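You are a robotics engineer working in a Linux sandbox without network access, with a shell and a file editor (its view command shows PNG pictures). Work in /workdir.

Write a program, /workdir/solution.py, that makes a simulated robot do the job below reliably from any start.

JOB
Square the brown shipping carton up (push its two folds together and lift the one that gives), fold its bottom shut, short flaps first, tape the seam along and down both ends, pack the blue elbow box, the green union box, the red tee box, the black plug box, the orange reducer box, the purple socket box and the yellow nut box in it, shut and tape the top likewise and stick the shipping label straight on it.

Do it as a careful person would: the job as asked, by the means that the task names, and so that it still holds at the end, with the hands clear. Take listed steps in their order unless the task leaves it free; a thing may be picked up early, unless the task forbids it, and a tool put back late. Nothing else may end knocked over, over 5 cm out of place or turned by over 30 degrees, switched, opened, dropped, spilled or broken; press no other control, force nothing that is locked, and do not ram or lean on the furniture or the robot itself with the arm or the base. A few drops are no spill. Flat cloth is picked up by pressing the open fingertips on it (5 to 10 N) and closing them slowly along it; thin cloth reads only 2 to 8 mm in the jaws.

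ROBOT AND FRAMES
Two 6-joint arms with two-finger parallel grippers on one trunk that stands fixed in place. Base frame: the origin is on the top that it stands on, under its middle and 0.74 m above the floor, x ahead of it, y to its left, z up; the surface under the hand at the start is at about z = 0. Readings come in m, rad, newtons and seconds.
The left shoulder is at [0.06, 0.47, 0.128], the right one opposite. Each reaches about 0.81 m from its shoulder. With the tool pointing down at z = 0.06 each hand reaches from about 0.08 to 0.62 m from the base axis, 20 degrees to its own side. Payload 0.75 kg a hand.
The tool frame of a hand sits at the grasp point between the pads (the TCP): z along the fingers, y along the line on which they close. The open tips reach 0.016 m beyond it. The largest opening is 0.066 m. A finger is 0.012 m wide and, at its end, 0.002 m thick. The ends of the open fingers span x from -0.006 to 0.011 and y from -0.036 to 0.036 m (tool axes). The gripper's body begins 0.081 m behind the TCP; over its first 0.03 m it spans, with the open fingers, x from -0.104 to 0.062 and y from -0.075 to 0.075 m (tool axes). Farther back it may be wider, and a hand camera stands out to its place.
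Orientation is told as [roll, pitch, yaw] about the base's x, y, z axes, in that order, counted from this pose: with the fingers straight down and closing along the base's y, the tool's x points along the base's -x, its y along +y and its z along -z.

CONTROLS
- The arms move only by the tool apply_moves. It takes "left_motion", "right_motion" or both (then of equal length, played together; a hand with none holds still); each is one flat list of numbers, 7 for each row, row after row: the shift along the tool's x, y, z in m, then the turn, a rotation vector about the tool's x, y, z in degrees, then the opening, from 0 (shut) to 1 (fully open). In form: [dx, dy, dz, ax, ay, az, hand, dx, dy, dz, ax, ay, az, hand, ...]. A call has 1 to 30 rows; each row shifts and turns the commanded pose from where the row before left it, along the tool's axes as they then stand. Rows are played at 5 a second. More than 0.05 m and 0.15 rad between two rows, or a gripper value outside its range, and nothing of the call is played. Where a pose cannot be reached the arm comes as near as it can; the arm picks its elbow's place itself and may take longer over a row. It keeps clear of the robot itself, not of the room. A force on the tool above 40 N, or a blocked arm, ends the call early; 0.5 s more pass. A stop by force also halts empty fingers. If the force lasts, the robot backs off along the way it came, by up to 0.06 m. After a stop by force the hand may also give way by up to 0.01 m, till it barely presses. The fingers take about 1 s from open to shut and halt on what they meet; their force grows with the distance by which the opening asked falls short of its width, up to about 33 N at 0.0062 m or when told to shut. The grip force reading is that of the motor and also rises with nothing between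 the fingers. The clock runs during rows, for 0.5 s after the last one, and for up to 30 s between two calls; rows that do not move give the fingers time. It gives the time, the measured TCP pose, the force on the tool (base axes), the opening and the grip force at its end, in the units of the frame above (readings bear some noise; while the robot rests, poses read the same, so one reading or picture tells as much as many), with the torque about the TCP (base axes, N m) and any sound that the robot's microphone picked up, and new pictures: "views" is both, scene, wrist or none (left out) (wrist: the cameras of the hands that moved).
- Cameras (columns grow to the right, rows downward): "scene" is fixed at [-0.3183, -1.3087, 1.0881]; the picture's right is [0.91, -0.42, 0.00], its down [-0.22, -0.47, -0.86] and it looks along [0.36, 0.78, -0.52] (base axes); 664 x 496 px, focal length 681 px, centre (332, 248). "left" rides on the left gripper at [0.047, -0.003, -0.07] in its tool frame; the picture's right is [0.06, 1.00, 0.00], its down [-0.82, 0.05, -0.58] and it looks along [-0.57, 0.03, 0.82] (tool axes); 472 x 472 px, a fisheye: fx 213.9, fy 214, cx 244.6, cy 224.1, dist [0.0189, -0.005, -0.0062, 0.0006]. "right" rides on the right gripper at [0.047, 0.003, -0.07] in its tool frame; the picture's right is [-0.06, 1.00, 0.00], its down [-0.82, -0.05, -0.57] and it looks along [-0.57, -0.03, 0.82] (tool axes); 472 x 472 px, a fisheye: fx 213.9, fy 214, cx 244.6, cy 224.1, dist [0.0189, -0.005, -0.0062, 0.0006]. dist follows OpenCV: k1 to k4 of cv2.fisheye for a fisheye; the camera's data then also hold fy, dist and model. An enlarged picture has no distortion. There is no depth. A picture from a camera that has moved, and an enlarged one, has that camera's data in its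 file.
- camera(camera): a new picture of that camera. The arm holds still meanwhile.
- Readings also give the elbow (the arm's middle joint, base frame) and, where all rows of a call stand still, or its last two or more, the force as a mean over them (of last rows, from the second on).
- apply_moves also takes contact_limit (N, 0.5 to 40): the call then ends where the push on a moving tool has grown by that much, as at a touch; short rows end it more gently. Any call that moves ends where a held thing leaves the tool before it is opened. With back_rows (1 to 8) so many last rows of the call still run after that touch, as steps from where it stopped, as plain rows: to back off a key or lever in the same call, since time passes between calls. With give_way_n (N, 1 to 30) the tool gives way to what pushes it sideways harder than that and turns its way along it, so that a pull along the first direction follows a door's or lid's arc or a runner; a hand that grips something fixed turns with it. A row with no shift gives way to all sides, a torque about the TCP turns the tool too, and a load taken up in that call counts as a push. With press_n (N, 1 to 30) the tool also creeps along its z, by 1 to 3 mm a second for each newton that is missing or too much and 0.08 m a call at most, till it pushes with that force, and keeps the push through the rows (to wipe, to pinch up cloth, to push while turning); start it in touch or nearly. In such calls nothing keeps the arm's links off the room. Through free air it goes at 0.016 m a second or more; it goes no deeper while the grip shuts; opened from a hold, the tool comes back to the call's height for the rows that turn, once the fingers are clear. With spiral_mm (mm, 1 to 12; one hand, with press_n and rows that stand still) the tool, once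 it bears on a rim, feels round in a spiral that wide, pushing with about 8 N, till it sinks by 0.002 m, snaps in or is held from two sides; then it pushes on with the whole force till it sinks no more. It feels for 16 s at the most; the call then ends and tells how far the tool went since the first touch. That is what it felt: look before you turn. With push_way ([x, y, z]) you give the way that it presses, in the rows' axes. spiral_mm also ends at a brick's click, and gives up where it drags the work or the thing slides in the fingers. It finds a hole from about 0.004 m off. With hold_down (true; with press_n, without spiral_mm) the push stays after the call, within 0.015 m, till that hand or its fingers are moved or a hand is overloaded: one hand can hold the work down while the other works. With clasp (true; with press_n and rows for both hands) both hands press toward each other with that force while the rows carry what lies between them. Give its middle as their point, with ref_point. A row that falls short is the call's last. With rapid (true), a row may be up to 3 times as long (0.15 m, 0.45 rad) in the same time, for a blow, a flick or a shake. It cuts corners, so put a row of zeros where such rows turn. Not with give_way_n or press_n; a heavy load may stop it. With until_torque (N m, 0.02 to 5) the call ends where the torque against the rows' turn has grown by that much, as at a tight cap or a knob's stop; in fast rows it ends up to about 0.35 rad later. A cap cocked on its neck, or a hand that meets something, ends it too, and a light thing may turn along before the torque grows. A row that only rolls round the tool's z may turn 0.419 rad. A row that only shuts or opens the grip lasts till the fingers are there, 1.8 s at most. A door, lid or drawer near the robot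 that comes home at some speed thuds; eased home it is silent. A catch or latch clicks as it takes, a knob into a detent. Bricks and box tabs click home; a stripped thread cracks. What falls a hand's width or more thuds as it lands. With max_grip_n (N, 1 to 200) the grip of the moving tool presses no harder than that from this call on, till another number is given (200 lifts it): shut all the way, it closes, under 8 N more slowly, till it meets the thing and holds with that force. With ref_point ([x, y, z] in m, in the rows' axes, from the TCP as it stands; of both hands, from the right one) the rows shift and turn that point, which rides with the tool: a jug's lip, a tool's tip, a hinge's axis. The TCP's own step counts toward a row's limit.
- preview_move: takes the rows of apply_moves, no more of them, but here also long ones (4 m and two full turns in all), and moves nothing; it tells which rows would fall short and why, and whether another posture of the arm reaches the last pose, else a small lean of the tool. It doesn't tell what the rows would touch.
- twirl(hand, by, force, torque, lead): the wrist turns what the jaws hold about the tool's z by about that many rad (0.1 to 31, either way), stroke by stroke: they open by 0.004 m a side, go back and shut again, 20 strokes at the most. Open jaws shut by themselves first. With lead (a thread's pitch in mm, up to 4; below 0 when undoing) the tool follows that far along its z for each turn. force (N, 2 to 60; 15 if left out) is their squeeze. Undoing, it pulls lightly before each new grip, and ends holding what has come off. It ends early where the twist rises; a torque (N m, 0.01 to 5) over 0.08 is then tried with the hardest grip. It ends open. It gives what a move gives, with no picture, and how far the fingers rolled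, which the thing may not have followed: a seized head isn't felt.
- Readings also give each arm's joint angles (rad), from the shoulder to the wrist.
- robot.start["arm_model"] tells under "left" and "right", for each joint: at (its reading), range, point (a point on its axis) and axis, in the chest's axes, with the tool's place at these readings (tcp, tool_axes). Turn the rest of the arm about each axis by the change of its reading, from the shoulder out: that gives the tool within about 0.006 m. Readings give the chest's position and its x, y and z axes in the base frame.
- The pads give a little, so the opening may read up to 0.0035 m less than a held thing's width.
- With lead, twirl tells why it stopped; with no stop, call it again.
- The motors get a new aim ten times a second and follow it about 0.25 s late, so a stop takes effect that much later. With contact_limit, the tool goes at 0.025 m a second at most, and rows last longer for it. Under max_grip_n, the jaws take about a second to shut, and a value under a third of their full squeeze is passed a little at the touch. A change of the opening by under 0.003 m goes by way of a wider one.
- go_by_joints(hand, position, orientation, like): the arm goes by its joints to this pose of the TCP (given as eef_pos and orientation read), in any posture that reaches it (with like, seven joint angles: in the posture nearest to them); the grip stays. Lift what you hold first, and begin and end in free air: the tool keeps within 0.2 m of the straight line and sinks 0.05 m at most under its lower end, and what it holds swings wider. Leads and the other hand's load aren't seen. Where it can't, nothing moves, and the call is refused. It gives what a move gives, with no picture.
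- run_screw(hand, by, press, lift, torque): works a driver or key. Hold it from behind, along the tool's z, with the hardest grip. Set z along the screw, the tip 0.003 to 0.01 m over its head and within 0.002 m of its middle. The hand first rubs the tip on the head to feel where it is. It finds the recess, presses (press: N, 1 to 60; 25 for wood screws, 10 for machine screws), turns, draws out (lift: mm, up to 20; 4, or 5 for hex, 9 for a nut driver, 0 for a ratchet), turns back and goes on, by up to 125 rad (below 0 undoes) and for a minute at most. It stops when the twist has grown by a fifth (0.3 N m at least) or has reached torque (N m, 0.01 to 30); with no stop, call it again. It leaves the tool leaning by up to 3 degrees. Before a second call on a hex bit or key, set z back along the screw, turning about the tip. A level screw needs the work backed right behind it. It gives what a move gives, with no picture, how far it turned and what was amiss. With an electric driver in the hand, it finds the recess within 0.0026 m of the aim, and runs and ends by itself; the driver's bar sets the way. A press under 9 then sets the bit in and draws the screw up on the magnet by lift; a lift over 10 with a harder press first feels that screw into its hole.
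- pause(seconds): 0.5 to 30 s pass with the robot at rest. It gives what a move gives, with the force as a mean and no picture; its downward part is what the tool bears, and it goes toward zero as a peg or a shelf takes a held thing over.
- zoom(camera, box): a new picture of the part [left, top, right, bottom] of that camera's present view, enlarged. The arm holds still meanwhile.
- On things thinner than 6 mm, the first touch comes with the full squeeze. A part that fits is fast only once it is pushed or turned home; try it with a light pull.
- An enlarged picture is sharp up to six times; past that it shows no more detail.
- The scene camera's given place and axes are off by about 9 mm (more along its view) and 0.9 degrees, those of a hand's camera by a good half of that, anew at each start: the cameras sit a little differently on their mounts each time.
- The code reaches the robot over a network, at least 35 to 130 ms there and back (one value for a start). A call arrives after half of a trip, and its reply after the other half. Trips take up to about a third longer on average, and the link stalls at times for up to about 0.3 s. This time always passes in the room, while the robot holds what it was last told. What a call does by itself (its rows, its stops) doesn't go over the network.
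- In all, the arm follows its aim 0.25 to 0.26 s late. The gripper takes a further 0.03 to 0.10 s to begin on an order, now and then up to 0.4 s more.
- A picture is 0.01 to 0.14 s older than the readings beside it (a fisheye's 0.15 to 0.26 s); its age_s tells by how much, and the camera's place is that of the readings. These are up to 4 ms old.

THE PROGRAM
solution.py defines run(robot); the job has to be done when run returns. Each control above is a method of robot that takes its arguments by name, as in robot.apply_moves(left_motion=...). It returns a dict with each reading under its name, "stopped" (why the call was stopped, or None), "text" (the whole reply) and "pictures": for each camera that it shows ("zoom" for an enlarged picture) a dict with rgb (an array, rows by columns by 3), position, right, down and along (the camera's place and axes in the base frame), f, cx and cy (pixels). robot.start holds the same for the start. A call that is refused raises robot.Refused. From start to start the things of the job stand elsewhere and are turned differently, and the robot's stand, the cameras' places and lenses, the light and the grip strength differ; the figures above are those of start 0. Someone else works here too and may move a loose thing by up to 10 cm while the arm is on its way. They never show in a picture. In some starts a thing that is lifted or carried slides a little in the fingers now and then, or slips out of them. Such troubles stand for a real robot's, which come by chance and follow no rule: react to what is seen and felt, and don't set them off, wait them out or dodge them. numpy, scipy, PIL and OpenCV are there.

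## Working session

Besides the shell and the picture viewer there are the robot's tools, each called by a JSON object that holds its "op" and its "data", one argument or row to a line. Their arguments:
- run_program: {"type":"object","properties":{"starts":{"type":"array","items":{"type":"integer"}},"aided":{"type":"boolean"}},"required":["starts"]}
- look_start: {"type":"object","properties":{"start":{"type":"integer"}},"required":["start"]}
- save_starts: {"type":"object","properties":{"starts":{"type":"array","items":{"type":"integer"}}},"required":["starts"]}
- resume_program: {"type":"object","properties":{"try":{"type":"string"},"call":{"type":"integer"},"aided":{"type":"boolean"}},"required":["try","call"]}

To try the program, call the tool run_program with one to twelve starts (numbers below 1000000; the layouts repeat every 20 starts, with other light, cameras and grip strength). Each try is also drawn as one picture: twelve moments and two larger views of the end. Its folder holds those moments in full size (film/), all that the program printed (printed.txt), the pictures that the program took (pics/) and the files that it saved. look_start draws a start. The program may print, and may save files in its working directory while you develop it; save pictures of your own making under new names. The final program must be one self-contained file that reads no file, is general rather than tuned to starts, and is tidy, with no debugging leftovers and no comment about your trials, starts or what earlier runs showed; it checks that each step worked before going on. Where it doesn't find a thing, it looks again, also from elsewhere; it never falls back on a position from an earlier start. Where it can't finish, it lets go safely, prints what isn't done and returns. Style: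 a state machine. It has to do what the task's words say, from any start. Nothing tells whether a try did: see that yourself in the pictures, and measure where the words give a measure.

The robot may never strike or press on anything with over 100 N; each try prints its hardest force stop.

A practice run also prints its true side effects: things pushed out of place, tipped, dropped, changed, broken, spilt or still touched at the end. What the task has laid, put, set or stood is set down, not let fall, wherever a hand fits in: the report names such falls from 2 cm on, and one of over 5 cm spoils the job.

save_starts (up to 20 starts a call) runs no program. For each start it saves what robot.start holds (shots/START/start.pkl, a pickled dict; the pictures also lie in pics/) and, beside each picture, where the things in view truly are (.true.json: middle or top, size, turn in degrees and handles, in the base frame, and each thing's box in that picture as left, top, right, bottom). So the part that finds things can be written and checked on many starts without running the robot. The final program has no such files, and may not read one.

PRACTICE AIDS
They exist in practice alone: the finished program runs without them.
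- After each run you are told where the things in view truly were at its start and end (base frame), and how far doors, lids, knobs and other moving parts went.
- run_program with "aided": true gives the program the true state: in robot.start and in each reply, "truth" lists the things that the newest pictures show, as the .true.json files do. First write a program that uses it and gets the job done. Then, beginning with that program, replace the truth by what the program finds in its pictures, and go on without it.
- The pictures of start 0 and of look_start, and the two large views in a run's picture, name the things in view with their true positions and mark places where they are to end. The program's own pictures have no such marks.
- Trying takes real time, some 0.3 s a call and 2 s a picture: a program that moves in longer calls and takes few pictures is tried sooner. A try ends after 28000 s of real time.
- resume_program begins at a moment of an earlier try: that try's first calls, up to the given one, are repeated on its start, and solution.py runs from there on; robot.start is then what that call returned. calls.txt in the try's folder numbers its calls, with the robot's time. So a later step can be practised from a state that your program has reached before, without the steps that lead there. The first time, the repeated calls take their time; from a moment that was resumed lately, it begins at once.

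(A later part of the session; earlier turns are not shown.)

```bash
cd /workdir && cat src/e_view.py
```

```text
# ---------------------------------------------------------------- pictures

# hue and its tolerance (degrees), least and greatest saturation, least and greatest brightness
COLOURS = {"card": (33, 8, 0.24, 0.8, 0.05, 1.3), "tape": (30, 10, 0.5, 1.1, 0.15, 1.6),
           "blue": (218, 16, 0.4, 1.1, 0.25, 1.6), "green": (138, 25, 0.32, 1.1, 0.15, 1.6),
           "red": (0, 9, 0.42, 1.1, 0.2, 1.6), "orange": (19.5, 7, 0.5, 1.1, 0.3, 1.6),
           "purple": (261, 18, 0.32, 1.1, 0.2, 1.6), "yellow": (47, 8, 0.5, 1.1, 0.3, 1.6),
           "black": (0, 999, -1, 0.4, -1, 0.42), "slate": (0, 999, -1, 0.55, -1, 0.5),
           "paper": (0, 999, -1, 0.2, 0.75, 9)}


def likeness(rgb, colour, rim=False):
    """From 0 to 1: how well white-balanced pixels fit a named colour (paler, on a box's thin rim)."""
    hue, tolerance, dull, vivid, dark, bright = COLOURS[colour]
    if rim and colour in BOXES:
        tolerance, dull, bright = tolerance + 5, dull * 0.45, bright + 0.12
    h, s, v = np.moveaxis(cv2.cvtColor(np.ascontiguousarray(rgb), cv2.COLOR_RGB2HSV), 2, 0)
    fit = ramp(np.abs(wrap(h - hue, 360)), tolerance + 3, tolerance - 3)
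    fit *= ramp(s, dull - 0.05, dull + 0.05) * ramp(s, vivid + 0.05, vivid - 0.05)
    return fit * ramp(v, dark - 0.04, dark + 0.04) * ramp(v, bright + 0.06, bright - 0.06)


def robot_likeness(rgb):
    """From 0 to 1: dark and without colour, as the arms and the rim of a fisheye are."""
    top = rgb.max(axis=-1)
    return ramp(top, 0.52, 0.42) * np.maximum(ramp((top - rgb.min(axis=-1)) / (top + 1e-3), 0.3, 0.2), top < 0.06)


class View:
    """A picture, with the white of the bench scaled to one, and the camera that took it."""

    def __init__(self, picture, camera, belief, balls, white=None):
        self.camera, self.belief = camera, belief
        rgb = picture["rgb"].astype(np.float32)
        self.white = self.find_white(rgb) if white is None else white
        self.rgb = cv2.GaussianBlur(rgb / self.white, (0, 0), 0.6)
        self.size = np.array(rgb.shape[1::-1])
        self.focal = np.array([picture["f"], picture.get("fy", picture["f"])])
        self.centre = np.array([picture["cx"], picture["cy"]]) - 0.5
        self.dist = picture["dist"] if picture.get("model") == "fisheye" else None
        self.told_p = np.array(picture["position"], float)
        self.told_R = frame(picture["along"], np.array(picture["down"], float))
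        self.balls = balls
        if camera != "scene":
            self.in_tool = forward(camera, belief.read[camera])[1].T @ self.told_R
        self.place()

    @staticmethod
    def find_white(rgb):
        pixels = rgb[::4, ::4].reshape(-1, 3)
        top = pixels.max(axis=1)
        plain = pixels[(top - pixels.min(axis=1) < 0.24 * top) & (top > 110) & (top < 252)]
        if len(plain) < 50:
            return np.full(3, 200, np.float32)
        level = plain.sum(axis=1)
        return np.median(plain[level >= np.percentile(level, 40)], axis=0)

    def place(self):
        """Put the camera where the estimate has it."""
        if self.camera == "scene":
            e = self.belief["scene"]
            self.p, self.R = self.told_p + e[3:], rot(e[:3]) @ self.told_R
        else:
            e = self.belief[self.camera][MOUNT]
            p, R = self.belief.tool(self.camera)
            self.p, self.R = p + R @ (CAMERA_AT[self.camera] + e[3:]), R @ rot(e[:3]) @ self.in_tool

    def twists(self):
        """How the camera moves with every entry of the estimate."""
        belief = self.belief
        if self.camera == "scene":
            J = np.zeros((6, len(belief.mean)))
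            J[:, belief.slot["scene"]] = free_twists(np.eye(3), self.p)
        else:
            J = belief.tool_twists(self.camera)
            J[:, belief.slot[self.camera]][:, MOUNT] = free_twists(belief.tool(self.camera)[1], self.p)
        return J

    def bend(self, angle):
        k, a = self.dist, angle * angle
        return angle * (1 + a * (k[0] + a * (k[1] + a * (k[2] + a * k[3]))))

    def pixels(self, points):
        local = (points - self.p) @ self.R
        if self.dist is None:
            return self.centre + self.focal * local[..., :2] / np.maximum(local[..., 2:], 1e-3)
        r = np.hypot(local[..., 0], local[..., 1]) + 1e-12
        angle = np.minimum(np.arctan2(r, local[..., 2]), 1.5)
        return self.centre + self.focal * local[..., :2] * (self.bend(angle) / r)[..., None]

    def rays(self, pixels):
        xy = (np.asarray(pixels, float) - self.centre) / self.focal
        if self.dist is None:
            return unit(np.concatenate([xy, np.ones(xy.shape[:-1] + (1,))], axis=-1)) @ self.R.T
        r = np.hypot(xy[..., 0], xy[..., 1])[..., None] + 1e-12
        angle = np.minimum(r, 1.4)
        for _ in range(3):
            angle = np.minimum(angle + r - self.bend(angle), 1.5)
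        return np.concatenate([xy / r * np.sin(angle), np.cos(angle)], axis=-1) @ self.R.T

    def shows(self, pixels):
        inside = ((pixels > 2) & (pixels < self.size - 3)).all(axis=-1)
        if self.dist is not None:
            inside &= np.linalg.norm((pixels - self.centre) / self.focal, axis=-1) < 1.07
        return inside

    def sample(self, pixels, image=None):
        """Values of the picture (or of a map made from it) at a two-dimensional array of pixels."""
        return cv2.remap(self.rgb if image is None else image, pixels.astype(np.float32), None,
                         cv2.INTER_LINEAR, borderMode=cv2.BORDER_CONSTANT)


def cast(origin, rays, solids):
    """Distance, index and normal of the first of the placed solids that each ray meets."""
    depth, index, normal = np.full(len(rays), np.inf), np.full(len(rays), -1), np.zeros((len(rays), 3))
    for i, (solid, R, p) in enumerate(solids):
        away = p - origin
        reach, dist = norm(solid.half), norm(away)
        near = np.flatnonzero(rays @ away > (np.sqrt(dist ** 2 - reach ** 2) if dist > reach else -dist))
        if len(near):
            t, face = solid.hit(-away @ R, rays[near] @ R)
            nearer = t < depth[near]
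            k = near[nearer]
            depth[k], index[k], normal[k] = t[nearer], i, solid.normals[face[nearer]] @ R.T
    return depth, index, normal


def behind_balls(origin, points, balls):
    """Which points are hidden from the origin by any of the balls (x, y, z, radius)."""
    if not len(balls):
        return np.zeros(len(points), bool)
    sight, away = points - origin, balls[:, :3] - origin
    dist = np.linalg.norm(sight, axis=1, keepdims=True)
    along = np.clip(sight / dist @ away.T, 0, dist)
    return ((away ** 2).sum(axis=1) - along ** 2 < balls[:, 3] ** 2).any(axis=1)


class Outline:
    """Points on the visible outlines of some things, and the picture's edges near them."""

    PEAKS = 4

    def __init__(self, view, names, only=None):
        belief, self.view = view.belief, view
        self.owners = [(name, i) for name in belief.things() for i in range(len(MODELS[name].solids))]
        solids = belief.solids(belief.things()) + FIXTURES
        found = [self.points_on(k, *solids[k]) for k, (name, i) in enumerate(self.owners)
                 if name in names and only in (None, i)]
        solid, edge, local, point, outward = (np.concatenate(column) for column in zip(*found))
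        sight = point - view.p
        dist = np.linalg.norm(sight, axis=1, keepdims=True)
        nudge = np.minimum(0.0015, 0.008 * dist) * outward
        _, inner, inner_normal = cast(view.p, unit(sight - nudge), solids)
        depth, outer, outer_normal = cast(view.p, unit(sight + 4 * nudge), solids)
        colours = np.array([part[0].colour for part in solids] + [""])
        alike = (colours[outer] == colours[solid]) & (outer >= 0)
        distinct = ((inner_normal * outer_normal).sum(axis=1) < 0.8) | (depth > dist[:, 0] + 0.025)
        keep = ((inner == solid) & (depth > dist[:, 0] - 0.004) & (~alike | distinct)
                & view.shows(view.pixels(point)) & ~behind_balls(view.p, point, view.balls))
        self.solid, self.local, self.point, self.dist = solid[keep], local[keep], point[keep], dist[keep, 0]
        self.colour, self.alike, self.behind = colours[solid[keep]], alike[keep], colours[outer[keep]]
        self.name, self.part = (np.array(column)[self.solid] for column in zip(*self.owners))
        _, group, crowd = np.unique(self.solid * 1000 + edge[keep], return_inverse=True, return_counts=True)
        self.share = np.minimum(1, 4 / crowd[group])
        self.pixel = view.pixels(self.point)
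        stretch = np.stack([view.pixels(self.point + 1e-5 * axis) - self.pixel for axis in (X, Y, Z)], axis=2) / 1e-5
        tangent = unit(np.einsum("nij,nj->ni", stretch, np.cross(sight[keep], outward[keep])))
        self.normal = np.column_stack([tangent[:, 1], -tangent[:, 0]])
        self.gradient = np.einsum("ni,nij->nj", self.normal, stretch)
        sign = np.sign((self.gradient * outward[keep]).sum(axis=1, keepdims=True))
        self.normal, self.gradient = self.normal * sign, self.gradient * sign

    def points_on(self, index, solid, R, p):
        view = self.view
        eye = (view.p - p) @ R
        facing = solid.normals @ eye > solid.offsets
        edges = np.flatnonzero(solid.drawn & (facing[solid.faces[:, 0]] != facing[solid.faces[:, 1]]))
        a, b = solid.starts[edges], solid.ends[edges]
        span = np.linalg.norm(unit(a - eye) - unit(b - eye), axis=1) * view.focal[0]
        counts = np.clip(span / 7 + 0.6, 0, 20).astype(int) * (np.linalg.norm(b - a, axis=1) > 0.005)
        k = np.repeat(np.arange(len(edges)), counts)
        t = (np.arange(len(k)) - np.repeat(np.cumsum(counts) - counts, counts) + 0.8) / (counts[k] + 0.6)
        local = a[k] + (b - a)[k] * t[:, None]
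        outward = unit(np.cross((b - a)[k], local - eye))
        outward *= np.sign((outward * (local - solid.corners.mean(axis=0))).sum(axis=1, keepdims=True))
        return np.full(len(k), index), edges[k], local, p + local @ R.T, outward @ R.T

    def jacobian(self):
        """How far the points move across their edges with every entry of the estimate."""
        belief = self.view.belief
        moved = np.hstack([np.cross(self.point, self.gradient), self.gradient])
        J = -moved @ self.view.twists()
        for name in np.unique(self.name):
            own, state = self.name == name, belief[name]
            for j, step in enumerate(1e-5 * np.eye(len(state)), belief.slot[name].start):
                axes, centres = belief.parts(name, state + step)
                shifted = centres[self.part[own]] + np.einsum("nij,nj->ni", axes[self.part[own]], self.local[own])
                J[own, j] = ((shifted - self.point[own]) * self.gradient[own]).sum(axis=1) / 1e-5
            if name in belief.holder:
                J[own] += moved[own] @ belief.tool_twists(belief.holder[name])
        return J

    def search(self, window):
        """Offsets and strengths of the best few edges across each point, and whether it is hidden."""
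        offsets = np.arange(-window - 4, window + 4.1, 0.5)
        rgb = self.view.sample(self.pixel[:, None] + self.normal[:, None] * offsets[:, None])
        own = np.zeros(rgb.shape[:2])
        for colour in np.unique(self.colour):
            own[self.colour == colour] = likeness(rgb[self.colour == colour], colour, rim=True)
        dark = robot_likeness(rgb)
        dark[np.isin(self.colour, ("black", "slate")) | np.isin(self.behind, ("black", "slate"))] = 0
        step = np.linalg.norm(np.diff(np.log(rgb + 0.15), axis=1), axis=2)
        step = step[:, :-1] + step[:, 1:]
        middle, before, after = step[:, 7:-7], step[:, 6:-8], step[:, 8:-6]
        inside = np.maximum(own[:, 2:-14], own[:, 5:-11])
        outside = np.minimum(own[:, 14:-2], own[:, 16:])
        fitting = np.where(self.alike[:, None], 0.6 * np.maximum(own[:, 14:-2], own[:, 16:]), 1 - outside)
        strength = (ramp(middle, 0.025, 0.16) * inside * fitting * (1 - np.minimum(dark[:, 14:-2], dark[:, 16:]))
                    * (middle > before) * (middle >= after))
        strength *= 0.6 + 0.4 * ramp(middle, 0, 0.6)
        exact = offsets[8:-8] + 0.25 * (after - before) / np.maximum(2 * middle - before - after, 1e-6)
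        best = np.argsort(-strength, axis=1)[:, :self.PEAKS]
        centre = len(offsets) // 2
        hidden = dark[:, centre - 6:centre + 9].mean(axis=1) > 0.35
        return np.take_along_axis(exact, best, 1), np.take_along_axis(strength, best, 1), hidden


class Match:
    """Which outline points of a fit could be seen, and which of them met an edge in the picture."""

    def __init__(self, name=(), part=(), counted=(), matched=()):
        self.name, self.part = np.array(name, str), np.array(part, int)
        self.counted, self.matched = np.array(counted, bool), np.array(matched, bool)

    def tally(self, name, part=None):
        own = (self.name == name) & (self.part == (self.part if part is None else part))
        return int(self.counted[own].sum()), int(self.matched[own].sum())

    def confirms(self, name, part=None, least=10):
        seen, matched = self.tally(name, part)
        return matched >= least and matched >= 0.6 * seen

    def denies(self, name, part=None):
        seen, matched = self.tally(name, part)
        return seen >= 14 and matched < 0.45 * seen

    def flaws(self, name):
        """The parts of a thing that are plainly in view and do not fit."""
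        return [part for part in np.unique(self.part[self.name == name])
                if self.denies(name, part) and self.tally(name, part)[0] >= 16]


def fit_edges(views, names, rounds=4):
    """Refine the estimate with pictures (one per camera at the most) by the outlines of some things."""
    belief = views[0].belief
    start = belief.mean.copy()
    for freedom in np.geomspace(1, 0.05, rounds):
        for view in views:
            view.place()
        outlines = [o for o in (Outline(view, names) for view in views) if len(o.point)]
        if not outlines:
            belief.mean = start
            return Match()
        name, part, share, alike = (np.concatenate([getattr(o, k) for o in outlines])
                                    for k in ("name", "part", "share", "alike"))
        grain = np.concatenate([np.hypot(0.45, 0.0008 * o.view.focal[0] / o.dist) for o in outlines])
        J = np.vstack([o.jacobian() for o in outlines])
        used = np.flatnonzero(J.any(axis=0))
        J, prior = J[:, used], belief.cov[np.ix_(used, used)]
        doubt = np.minimum(freedom * np.sqrt(((J @ prior) * J).sum(axis=1)), 22)
        window = int(np.clip(2.5 * doubt.max(), 6, 50))
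        offsets, strength, hidden = (np.concatenate(column) for column in zip(*(o.search(window) for o in outlines)))
        so_far, shift = J @ (belief.mean - start)[used], np.zeros(len(J))
        for cooling in (1, 1, 0.7, 0.5, 0.35, 0.25):
            width = np.hypot(1.3 * grain, cooling * doubt)[:, None]
            vote = strength * np.exp(-0.5 * ((offsets - shift[:, None]) / width) ** 2)
            total = vote.sum(axis=1) + 1e-9
            target = (vote * offsets).sum(axis=1) / total
            weight = total / (total + 0.12) * share / (grain ** 2 + (0.4 * cooling * doubt) ** 2)
            information = (J.T * weight) @ J
            spread = np.eye(len(used)) + information @ prior
            pull = np.linalg.solve(spread, J.T @ (weight * (target + so_far)))
            shift = J @ (prior @ pull) - so_far
        belief.mean = start + belief.cov[:, used] @ pull
    cov = belief.cov - belief.cov[:, used] @ np.linalg.solve(spread, information) @ belief.cov[used]
    belief.cov = (cov + cov.T) / 2
    for view in views:
        view.place()
    matched = ((strength > 0.15) & (np.abs(offsets - shift[:, None]) < 1 + 1.5 * grain[:, None])).any(axis=1)
    match = Match(name, part, matched | (~hidden & ~alike), matched)
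    match.outlines = outlines
    return match


class ColourMap:
    """Where a picture speaks for (+1) or against (-1) a thing, and where it cannot tell (0)."""

    CELL = 4

    def __init__(self, view, name):
        self.view, self.name, belief = view, name, view.belief
        self.grid = np.stack(np.meshgrid(*(np.arange(1.5, n, self.CELL) for n in view.size)), axis=-1)
        self.rays = view.rays(self.grid.reshape(-1, 2))
        others = belief.solids([n for n in belief.things() if n != name]) + FIXTURES
        self.depth = cast(view.p, self.rays, others)[0]
        self.depth[behind_balls(view.p, view.p + 2 * self.rays, view.balls) | ~view.shows(self.grid).ravel()] = 0
        self.to_bench = np.where(self.rays[:, 2] < -0.02, -view.p[2] / np.minimum(self.rays[:, 2], -0.02), 9)
        self.free = (self.depth > self.to_bench - 0.03).reshape(self.grid.shape[:2])
        self.maps = {}

    def enlarge(self, cells):
        return cv2.resize(cells.astype(np.float32), None, fx=self.CELL, fy=self.CELL)[:self.view.size[1], :self.view.size[0]]

    def __getitem__(self, colour):
        if colour not in self.maps:
            rgb = self.view.rgb
            like = likeness(rgb, colour)
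            if colour in ("black", "slate"):
                like *= self.enlarge(cv2.erode(self.free.astype(np.uint8), np.ones((3, 3), np.uint8)))
            if self.name in BOXES:
                like = self.filled(like)
            known = np.maximum(like, 1 - robot_likeness(rgb)) * self.enlarge(self.depth.reshape(self.free.shape) > 0)
            self.maps[colour] = cv2.GaussianBlur((2 * like - 1) * known, (0, 0), 1.0)
        return self.maps[colour]

    @staticmethod
    def filled(like):
        """A box's colour, spread over the white labels that it surrounds."""
        mask = cv2.morphologyEx((like > 0.4).astype(np.uint8), cv2.MORPH_CLOSE, np.ones((7, 7), np.uint8))
        for contour in cv2.findContours(mask, cv2.RETR_EXTERNAL, cv2.CHAIN_APPROX_SIMPLE)[0]:
            cv2.fillConvexPoly(mask, cv2.convexHull(contour), 1)
        return mask.astype(np.float32)

    def patches(self, colour, height):
        """Place at a height, and area, of the free patches of a colour on the bench."""
        mask = (self.view.sample(self.grid, self[colour]) > 0.2) & self.free
        count, _, stats, centres = cv2.connectedComponentsWithStats(mask.astype(np.uint8))
        rays = self.view.rays(centres[1:] * self.CELL + 1.5)
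        reach = (height - self.view.p[2]) / np.minimum(rays[:, 2], -1e-3)
        areas = stats[1:, cv2.CC_STAT_AREA] * (self.CELL * reach / self.view.focal[0]) ** 2
        return [(p, area) for p, area in zip(self.view.p + reach[:, None] * rays, areas)
                if -0.05 < p[0] < 0.68 and abs(p[1]) < 0.62]

    def scores(self, state, shifts, turns):
        """Mean support for the thing at a state moved by each turn and shift, and the area that this rests on."""
        view = self.view
        solids = list(zip(MODELS[self.name].solids, *view.belief.parts(self.name, state)))
        depth, index, _ = cast(view.p, self.rays, solids)
        colours = np.array([part[0].colour for part in solids] + [""])[index]
        seen = np.flatnonzero((depth < self.depth) & ~np.isin(colours, ("", "paper")))
        total = np.zeros((len(turns), len(shifts)))
        if not len(seen):
            return total, 0.0
        area = ((self.CELL * depth[seen] / view.focal[0]) ** 2).sum()
        seen = seen[np.linspace(0, len(seen) - 1, min(len(seen), 220)).astype(int)]
        local = view.p + depth[seen, None] * self.rays[seen] - state[:3]
        for colour in np.unique(colours[seen]):
            points = (local[colours[seen] == colour] @ turn(2, turns).transpose(0, 2, 1))[:, None] + shifts[:, None]
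            pixels = view.pixels(points.reshape(total.size, -1, 3) + state[:3])
            total += view.sample(pixels, self[colour]).sum(axis=1).reshape(total.shape)
        return total / len(seen), area


def best_by_colour(maps, guesses, reach, swing):
    """The state near any of the guesses that the colours support best, and that support (up to one)."""
    def improve(state, reach, swing, count):
        steps = np.linspace(-reach, reach, count)
        shifts = np.array([(x, y, 0) for x in steps for y in steps])
        turns = np.linspace(-swing, swing, 5 if swing else 1)
        scores, areas = zip(*(m.scores(state, shifts, turns) for m in maps))
        total = sum(score * area for score, area in zip(scores, areas))
        i, j = np.unravel_index(total.argmax(), total.shape)
        state = state.copy()
        state[:3] += shifts[j]
        state[3] += turns[i]
        return total[i, j], sum(areas), state

    tried = [improve(np.array(guess, float), reach, swing, int(np.clip(reach / 0.007, 3, 6)) * 2 + 1) for guess in guesses]
    total, area, state = max(tried, key=lambda result: result[0])
    for _ in range(2):
        reach, swing = reach / 3, swing / 2.5
        total, area, state = improve(state, reach, swing, 7)
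    return state, total / (area + 1e-9), area
```

```bash
cd /workdir && cat src/f_arms.py
```

```text
# ---------------------------------------------------------------- moving the arms

Pose = collections.namedtuple("Pose", "p R opening", defaults=(None, None, None))
TIP_AT = np.array([0.003, 0, TIP])
GUN_FLATNESS = 0.8  # carried flatter than this, the gun twists out of true by its own weight


def tip_pose(point, R, opening=None):
    """The pose that brings the middle of the fingertips to a point."""
    return Pose(point - R @ TIP_AT, R, opening)


def between(a, b, t):
    return Pose(a.p + t * (b.p - a.p), a.R @ rot(t * rotvec(a.R.T @ b.R)), b.opening)


def steps_between(a, b, step, angle):
    return max(1, int(np.ceil(max(norm(b.p - a.p) / step, norm(rotvec(a.R.T @ b.R)) / angle) - 1e-6)))


def joint_leg(a, b, step):
    """Postures from a to b; where the wrist straightens, it alone moves, since its roll is not defined there."""
    corners = [a, b]
    if a[4] * b[4] < 0:
        straight, bend = a + (b - a) * a[4] / (a[4] - b[4]), np.eye(6)[4] * np.sign(a[4])
        corners = [a, straight + min(0.2, abs(a[4])) * bend, straight - min(0.2, abs(b[4])) * bend, b]
    parts = [np.linspace(u, v, int(np.abs((v - u) * [2, 2, 1.7, 0.9, 1, 0.7]).max() / step) + 2)[1:]
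             for u, v in zip(corners, corners[1:])]
    return np.vstack(parts)


class Room:
    """What one arm has to keep clear of."""

    def __init__(self, arms, hand, ignore=(), touch=(), other=True):
        """Things, or (thing, part) pairs, can be ignored; those to touch concern all but the fingers and their load."""
        belief, self.hand = arms.belief, hand
        self.opening = max(arms.opening[hand], arms.width(hand))
        self.carried, self.base = arms.carried(hand), belief.base(hand)
        solids, self.touched = ARM_BASE[hand] + ARM_BASE[OTHER[hand]] + POLE + arms.keep_out, []
        for name in belief.things():
            if name not in belief.holder and name not in ignore:
                own = [solid for i, solid in enumerate(belief.solids([name])) if (name, i) not in ignore]
                self.touched += range(len(solids), len(solids) + len(own)) if name in touch else []
                solids = solids + own
        self.halves = np.array([solid.half for solid, _, _ in solids])
        self.axes = np.hstack([R for _, R, _ in solids])
        self.origins = np.concatenate([p @ R for _, R, p in solids])
        self.walls, self.has_gun = arms.walls, belief.held_by(hand) == "gun"
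        self.other = arms.balls(OTHER[hand])[None] if other else None

    def balls(self, q, opening=None):
        balls = arm_balls(self.hand, q, self.opening if opening is None else opening, self.carried)
        balls[..., :3] = balls[..., :3] @ self.base[0].T + self.base[1]
        return balls

    def gaps(self, q, opening=None, on_bench=False):
        """The least free space round the arm in each of an array of true postures."""
        balls = self.balls(q, opening)
        centres, radii = balls[..., :3], balls[..., 3]
        outside = np.abs(centres @ self.axes - self.origins).reshape(*radii.shape, -1, 3) - self.halves
        gaps = np.linalg.norm(np.maximum(outside, 0), axis=3) + np.minimum(outside.max(axis=3), 0) - radii[..., None]
        gaps[:, :UPPER_BALLS, :len(ARM_BASE[self.hand])] = 1
        gaps[:, :, :2 * len(ARM_BASE[self.hand]) + len(POLE)] -= 0.008
        gaps[:, FINGERS, self.touched] = gaps[:, LOAD, self.touched] = 1
        above = centres[..., 2] - radii
        if on_bench:
            above[:, FINGERS] = above[:, LOAD] = 1
        least = [gaps.min(axis=(1, 2)), above.min(axis=1),
                 ((self.walls - centres[..., :2]).min(axis=2) - radii).min(axis=1),
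                 ball_gaps(balls[:, :ARM_BALLS - 2], balls[:, ARM_BALLS:])]
        if self.has_gun and not on_bench:
            flatness = np.abs(unit(centres[:, -1] - centres[:, -2])[:, 2])
            least.append(0.022 + 0.15 * (GUN_FLATNESS - flatness))
        if self.other is not None:
            least.append(ball_gaps(balls, self.other))
        return np.min(least, axis=0)

    def route(self, start, goal, rng):
        """Corners of a clear path in joint space (a two-sided random tree, then shortened), or None."""
        end_gaps = self.gaps(np.array([start, goal]))

        def clear(a, b):
            q = joint_leg(a, b, 0.07)
            needed = np.minimum.reduce([np.full(len(q), 0.022)] + [
                gap - 0.002 + 0.03 * np.abs(q - end).max(axis=1) for end, gap in zip((start, goal), end_gaps)])
            return all((self.gaps(q[k::3]) >= needed[k::3]).all() for k in range(min(3, len(q))))

        def branch(tree, k):
            return (branch(tree, tree[k][1]) if k else []) + [tree[k][0]]

        def nearest(tree, q):
            return int(np.argmin([np.abs(node - q).sum() for node, _ in tree]))

        if clear(start, goal):
            return [start, goal]
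        trees = [[(start, 0)], [(goal, 0)]]
        for k in range(700):
            tree, far = trees[k % 2], trees[1 - k % 2]
            aim = start + (goal - start) * rng.random() + rng.normal(size=6) * [0.5, 0.4, 0.4, 0.7, 0.7, 0.9] * (0.6 + k / 250)
            parent = nearest(tree, aim)
            stride = aim - tree[parent][0]
            q = tree[parent][0] + stride * min(1, rng.choice([0.25, 0.6, 1.5]) / np.abs(stride).max())
            if joint_margin(q) < 0.08 or q[2] < 0.35 or abs(q[4]) < 0.2 or not clear(tree[parent][0], q):
                continue
            tree.append((q, parent))
            joint = nearest(far, q)
            if clear(q, far[joint][0]):
                path = branch(tree, len(tree) - 1) + branch(far, joint)[::-1]
                return self.shorten(path[::-1] if k % 2 else path, clear)
        return None

    @staticmethod
    def shorten(path, clear):
        short, i = [path[0]], 0
        while i < len(path) - 1:
            i = next(j for j in range(len(path) - 1, i, -1) if j == i + 1 or clear(path[i], path[j]))
            short.append(path[i])
        for _ in range(2):
            for i in range(1, len(short) - 1):
                q = (2 * short[i] + short[i - 1] + short[i + 1]) / 4
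                if abs(q[4]) > 0.2 and clear(short[i - 1], q) and clear(q, short[i + 1]):
                    short[i] = q
        return short


Choice = collections.namedtuple("Choice", "score start postures openings option")


class Arms:
    """Moves the true hands: the reading errors and the joints' lag are allowed for."""

    def __init__(self, robot, belief):
        self.robot, self.belief, self.reply = robot, belief, robot.start
        self.rng = np.random.default_rng(0)
        self.walls, self.keep_out = np.array([0.665, 0.585]), []
        self.opening = {h: min(FULL_OPENING, self.reply[h + "_width"]) for h in HANDS}
        self.command, self.aim, self.way, self.adrift = {}, {}, {}, set()
        self.heard, self.held_width = "", {}
        self.take(self.reply)
        for h in HANDS:
            self.start_from_reading(h)

    def take(self, reply):
        self.reply = {k: v for k, v in reply.items() if k != "pictures"}
        self.heard += reply.get("text") or ""
        for h in HANDS:
            joints = read_joints(reply, h)
            exact = inverse(h, *read_pose(reply, h), joints)
            self.belief.note_posture(h, joints if exact is None or np.abs(exact - joints).max() > 0.02 else exact)
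            self.belief.set(h + " fingers", [max(0, reply[h + "_width"])], [0.0003])

    def settle(self, hand, picture):
        """A hand camera's picture tells where the arm has come to rest."""
        R = frame(picture["along"], np.array(picture["down"], float)) @ CAMERA_AXES[hand].T
        q = inverse(hand, np.array(picture["position"]) - R @ CAMERA_AT[hand], R, self.belief.read[hand])
        if q is not None and np.abs(q - self.belief.read[hand]).max() < 0.2:
            self.belief.note_posture(hand, q)

    def start_from_reading(self, hand):
        self.command[hand] = read_pose(self.reply, hand)
        self.aim[hand], self.way[hand] = self.belief.read[hand].copy(), np.zeros(6)
        self.adrift.add(hand)

    def width(self, hand):
        return self.reply[hand + "_width"]

    def posture(self, hand):
        """The true posture that an arm aims at."""
        return self.aim[hand] + self.belief.joint_error(hand, self.aim[hand])

    def pose_of(self, hand, q):
        p, R = forward(hand, q)
        base_R, base_p = self.belief.base(hand)
        return Pose(base_R @ p + base_p, base_R @ R, self.opening[hand])

    def pose(self, hand):
        return self.pose_of(hand, self.posture(hand))

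    def held_back(self, hand):
        """Where the TCP is less where it aims: a few millimetres in free air, more against something."""
        return forward(hand, self.belief.read[hand])[0] - forward(hand, self.aim[hand])[0]

    def postures_for(self, hand, pose):
        base_R, base_p = self.belief.base(hand)
        return postures(hand, (pose.p - base_p) @ base_R, base_R.T @ pose.R)

    def solve(self, hand, pose, near):
        q = min(self.postures_for(hand, pose), key=lambda q: np.abs(q - near).sum(), default=None)
        return None if q is None or np.abs(q - near).max() > 1.6 else q

    def carried(self, hand):
        """Balls round what a hand holds, in its tool frame."""
        balls = []
        for name, holder in self.belief.holder.items():
            if holder == hand and name in CARRIED_BALLS:
                state, own = self.belief[name], CARRIED_BALLS[name]
                balls.append(np.column_stack([state[:3] + own[:, :3] @ attitude(state).T, own[:, 3]]))
        return balls

    def balls(self, hand):
        balls = arm_balls(hand, self.belief.true_joints(hand), self.width(hand), self.carried(hand))[0]
        base_R, base_p = self.belief.base(hand)
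        balls[:, :3] = balls[:, :3] @ base_R.T + base_p
        return balls

    def limit_margin(self, hand, q):
        """Room to the joints' limits and to a stretched elbow, for true postures."""
        q = np.atleast_2d(q) - self.belief[hand][OFFSET]
        return min(joint_margin(q).min(), q[:, 2].min() - 0.3)

    def rate(self, hand, options, room, least=0.001):
        """All usable ways to play one of the options (cost, poses, ...), the best first."""
        choices, here = [], self.posture(hand)
        for option in options:
            cost, poses = option[:2]
            openings = np.array([pose.opening or 0.0 for pose in poses])
            if self.belief.held_by(hand):
                openings = np.maximum(openings, self.width(hand))
            for start in self.postures_for(hand, poses[0]):
                path = [start]
                for pose in poses[1:]:
                    path.append(self.solve(hand, pose, path[-1]))
                    if path[-1] is None:
                        break
                else:
                    path = np.array(path)
                    margin = min(self.limit_margin(hand, path), np.abs(path[:, 4]).min() - 0.06)
                    gap = room.gaps(path, openings, on_bench=True).min() if margin > 0.03 else -1
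                    if gap > least:
                        score = min(margin / 0.2, gap / 0.02, 1) - cost - 0.01 * np.abs(start - here).sum()
                        choices.append(Choice(score, start, path, openings, option))
        return sorted(choices, key=lambda choice: -choice.score)

    def choose(self, options, ignore=(), touch=(), other=True):
        """The best choice for each hand that has options; two hands' poses are paired off and must stay apart."""
        rooms = {h: Room(self, h, ignore, touch, other=other and len(options) == 1) for h in options}
        choices = {h: self.rate(h, options[h], rooms[h])[:10] for h in options}
        for h in options:
            if not choices[h]:
                raise Trouble(f"the {h} arm has no way to do this")
        if len(options) == 1:
            return {h: choices[h][0] for h in options}
        pairs, solid = [], slice(LOAD.start if "label" in self.belief.holder else None)
        for pair in itertools.product(*(choices[h] for h in HANDS)):
            gap = ball_gaps(*(rooms[h].balls(c.postures, c.openings)[:, solid] for h, c in zip(HANDS, pair))).min()
            if gap > 0:
                scores = [c.score for c in pair]
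                pairs.append((min(scores) + 0.3 * max(scores) + 0.6 * min(1, gap / 0.015), pair))
        if not pairs:
            raise Trouble("the arms have no way to do this together")
        return dict(zip(HANDS, max(pairs, key=lambda scored: scored[0])[1]))

    def play(self, plans, **options):
        """Run rows of (true posture, opening) for one or both hands. Tells whether they ran to their end."""
        count = max(len(plan) for plan in plans.values())
        rows, ways = [], {h: self.way[h] for h in plans}
        last = {h: (Pose(*self.command[h]), self.aim[h]) for h in plans}
        for k in range(count):
            row = {}
            for h, plan in plans.items():
                q, opening = plan[min(k, len(plan) - 1)]
                aim = q - self.belief.joint_error(h, q - self.belief[h][OFFSET])
                ways[h] = np.clip(ways[h] + (aim - last[h][1]) / 0.002, -1, 1)
                lag = joint_lag(gravity_torques(h, aim, self.belief.load[h]), ways[h])
                row[h] = Pose(*forward(h, aim - lag), opening), aim, ways[h]
            parts = max(steps_between(last[h][0], row[h][0], 0.047, 0.145) for h in plans)
            rows += [{h: (between(last[h][0], row[h][0], i / parts), *row[h][1:]) for h in plans}
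                     for i in range(1, parts + 1)]
            last = row
        for first in range(0, len(rows), 30):
            motions = {h + "_motion": [] for h in plans}
            for row in rows[first:first + 30]:
                for h, (pose, self.aim[h], self.way[h]) in row.items():
                    p, R = self.command[h]
                    numbers = np.r_[(pose.p - p) @ R, rotvec(R.T @ pose.R) / DEG, np.clip(pose.opening / FULL_OPENING, 0, 1)]
                    motions[h + "_motion"] += np.round(numbers, 7).tolist()
                    self.command[h], self.opening[h] = pose[:2], pose.opening
            self.take(self.robot.apply_moves(views="none", **motions, **options))
            astray = [h for h in plans if norm(self.held_back(h)) > 0.06
                      or np.abs(self.belief.read[h] - self.aim[h]).max() > 0.6]
            if self.reply["stopped"] or astray:
                for h in plans:
                    self.start_from_reading(h)
                self.check_loads()
                return False
        self.check_loads()
        return True

    def hold(self, name, hand, spread):
        self.belief.take_up(name, hand, spread)
        self.held_width[hand] = self.width(hand)

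    def check_loads(self):
        for h in HANDS:
            name = self.belief.held_by(h)
            if name and self.width(h) < self.held_width[h] - 0.012:
                raise Slipped(name)

    def follow(self, step=0.02, must=True, **paths):
        """Move on straight lines through true poses; both hands' lists are played stage by stage together."""
        now = {h: self.pose(h) for h in paths}
        near = {h: self.posture(h) for h in paths}
        plans = {h: [] for h in paths}
        for stage in itertools.zip_longest(*paths.values(), fillvalue=Pose()):
            goals = {h: Pose(*(old if new is None else new for old, new in zip(now[h], pose)))
                     for h, pose in zip(paths, stage)}
            count = max(steps_between(now[h], goals[h], step, 0.04 + 3.5 * step) for h in paths)
            for h in paths:
                for i in range(1, count + 1):
                    pose = between(now[h], goals[h], i / count)
                    near[h] = self.solve(h, pose, near[h])
                    if near[h] is None or joint_margin(near[h] - self.belief[h][OFFSET]) < 0.012:
                        raise Trouble(f"the {h} arm cannot follow the path")
                    plans[h].append((near[h], pose.opening))
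            now = goals
        done = self.play(plans)
        if must and not done:
            raise Trouble("a move was stopped: " + str(self.reply["stopped"]))
        return done

    def grip(self, **openings):
        self.play({h: [(self.posture(h), opening)] * 2 for h, opening in openings.items()})

    def pause(self, seconds):
        self.take(self.robot.pause(seconds=seconds))

    def regain(self, hand):
        """After a stop the robot's own aim is not known exactly; this sets it anew."""
        q = self.aim[hand]
        p, R = forward(hand, q - joint_lag(gravity_torques(hand, q, self.belief.load[hand]), np.zeros(6)))
        state = as_state(p, R @ FINGERS_DOWN)
        like = np.insert(q * ([-1, 1, 1, -1, 1, -1] if hand == "left" else 1), 2, 0)
        try:
            self.take(self.robot.go_by_joints(hand=hand, position=p.tolist(), orientation=state[[4, 5, 3]].tolist(),
                                              like=like.tolist()))
        except self.robot.Refused:
            return
        self.command[hand] = p, R
        self.adrift.discard(hand)
        if self.reply["stopped"]:
            self.start_from_reading(hand)

    def rows_along(self, hand, path, pace):
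        dense = np.vstack([path[:1]] + [joint_leg(a, b, 0.02) for a, b in zip(path, path[1:])])
        elbow, _, tcp, frames = links(hand, dense)
        turned = np.linalg.norm(np.diff(frames[5], axis=0), axis=(1, 2)) / np.sqrt(2)
        effort = np.max([np.linalg.norm(np.diff(tcp, axis=0), axis=1) / 0.04, turned / 0.135,
                         np.abs(np.diff(dense, axis=0)).max(axis=1) / 0.19], axis=0) / pace
        clock = np.r_[0, np.cumsum(effort)]
        count = int(clock[-1]) + 2
        speed = np.minimum(1, np.minimum(np.arange(count), np.arange(count)[::-1]) * 0.6 + 0.5)
        times = np.cumsum(speed) / speed.sum() * clock[-1]
        return np.column_stack([np.interp(times, clock, column) for column in dense.T])

    def travel(self, pace=1.0, ignore=(), **goals):
        """Bring one or both arms to true postures by planned paths that touch nothing."""
        for attempt in range(3):
            for h in goals:
                if h in self.adrift and Room(self, h, ignore).gaps(self.posture(h))[0] > 0.012:
                    self.regain(h)
            if all(self.run_plan(plan) for plan in self.plan(goals, pace, ignore)):
                short = [h for h in goals if norm(self.held_back(h)) > 0.012 + 0.03 * self.belief.load[h]]
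                if not short:
                    return
                for h in short:
                    self.start_from_reading(h)
        raise Trouble("an arm did not arrive")

    def run_plan(self, plan):
        """Play rows of postures. Arms that meet something go back a little the way they came."""
        plan = {h: np.vstack([self.posture(h), rows]) for h, rows in plan.items()}
        done = self.play({h: [(q, self.opening[h]) for q in rows[1:]] for h, rows in plan.items()})
        stopped = self.reply["stopped"]
        if stopped:
            reached = {h: np.abs(rows - self.posture(h)).sum(axis=1).argmin() for h, rows in plan.items()}
            self.play({h: [(q, self.opening[h]) for q in plan[h][:max(k, 1)][::-1][:4]] for h, k in reached.items()})
            if "upper arm" in stopped:
                self.walls[1] -= 0.01
            raise Trouble("an arm met something on its way")
        return done

    def plan(self, goals, pace, ignore):
        """Rows for the arms in turn, or for both at once where they stay well apart."""
        for order in itertools.permutations(goals):
            plans, rooms = {}, {}
            for h in order:
                rooms[h] = Room(self, h, ignore)
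                if plans:
                    rooms[h].other = rooms[OTHER[h]].balls(goals[OTHER[h]])
                path = rooms[h].route(self.posture(h), goals[h], self.rng)
                if path is None:
                    break
                plans[h] = self.rows_along(h, np.array(path), pace)
            else:
                if len(plans) == 2:
                    k = np.arange(max(len(rows) for rows in plans.values()))
                    gaps = ball_gaps(*(rooms[h].balls(plans[h][np.minimum(k, len(plans[h]) - 1)]) for h in HANDS))
                    if gaps.min() >= min(0.04, gaps[0], gaps[-1]):
                        return [plans]
                return [{h: plans[h]} for h in order]
        raise NoPath("no clear path")
```

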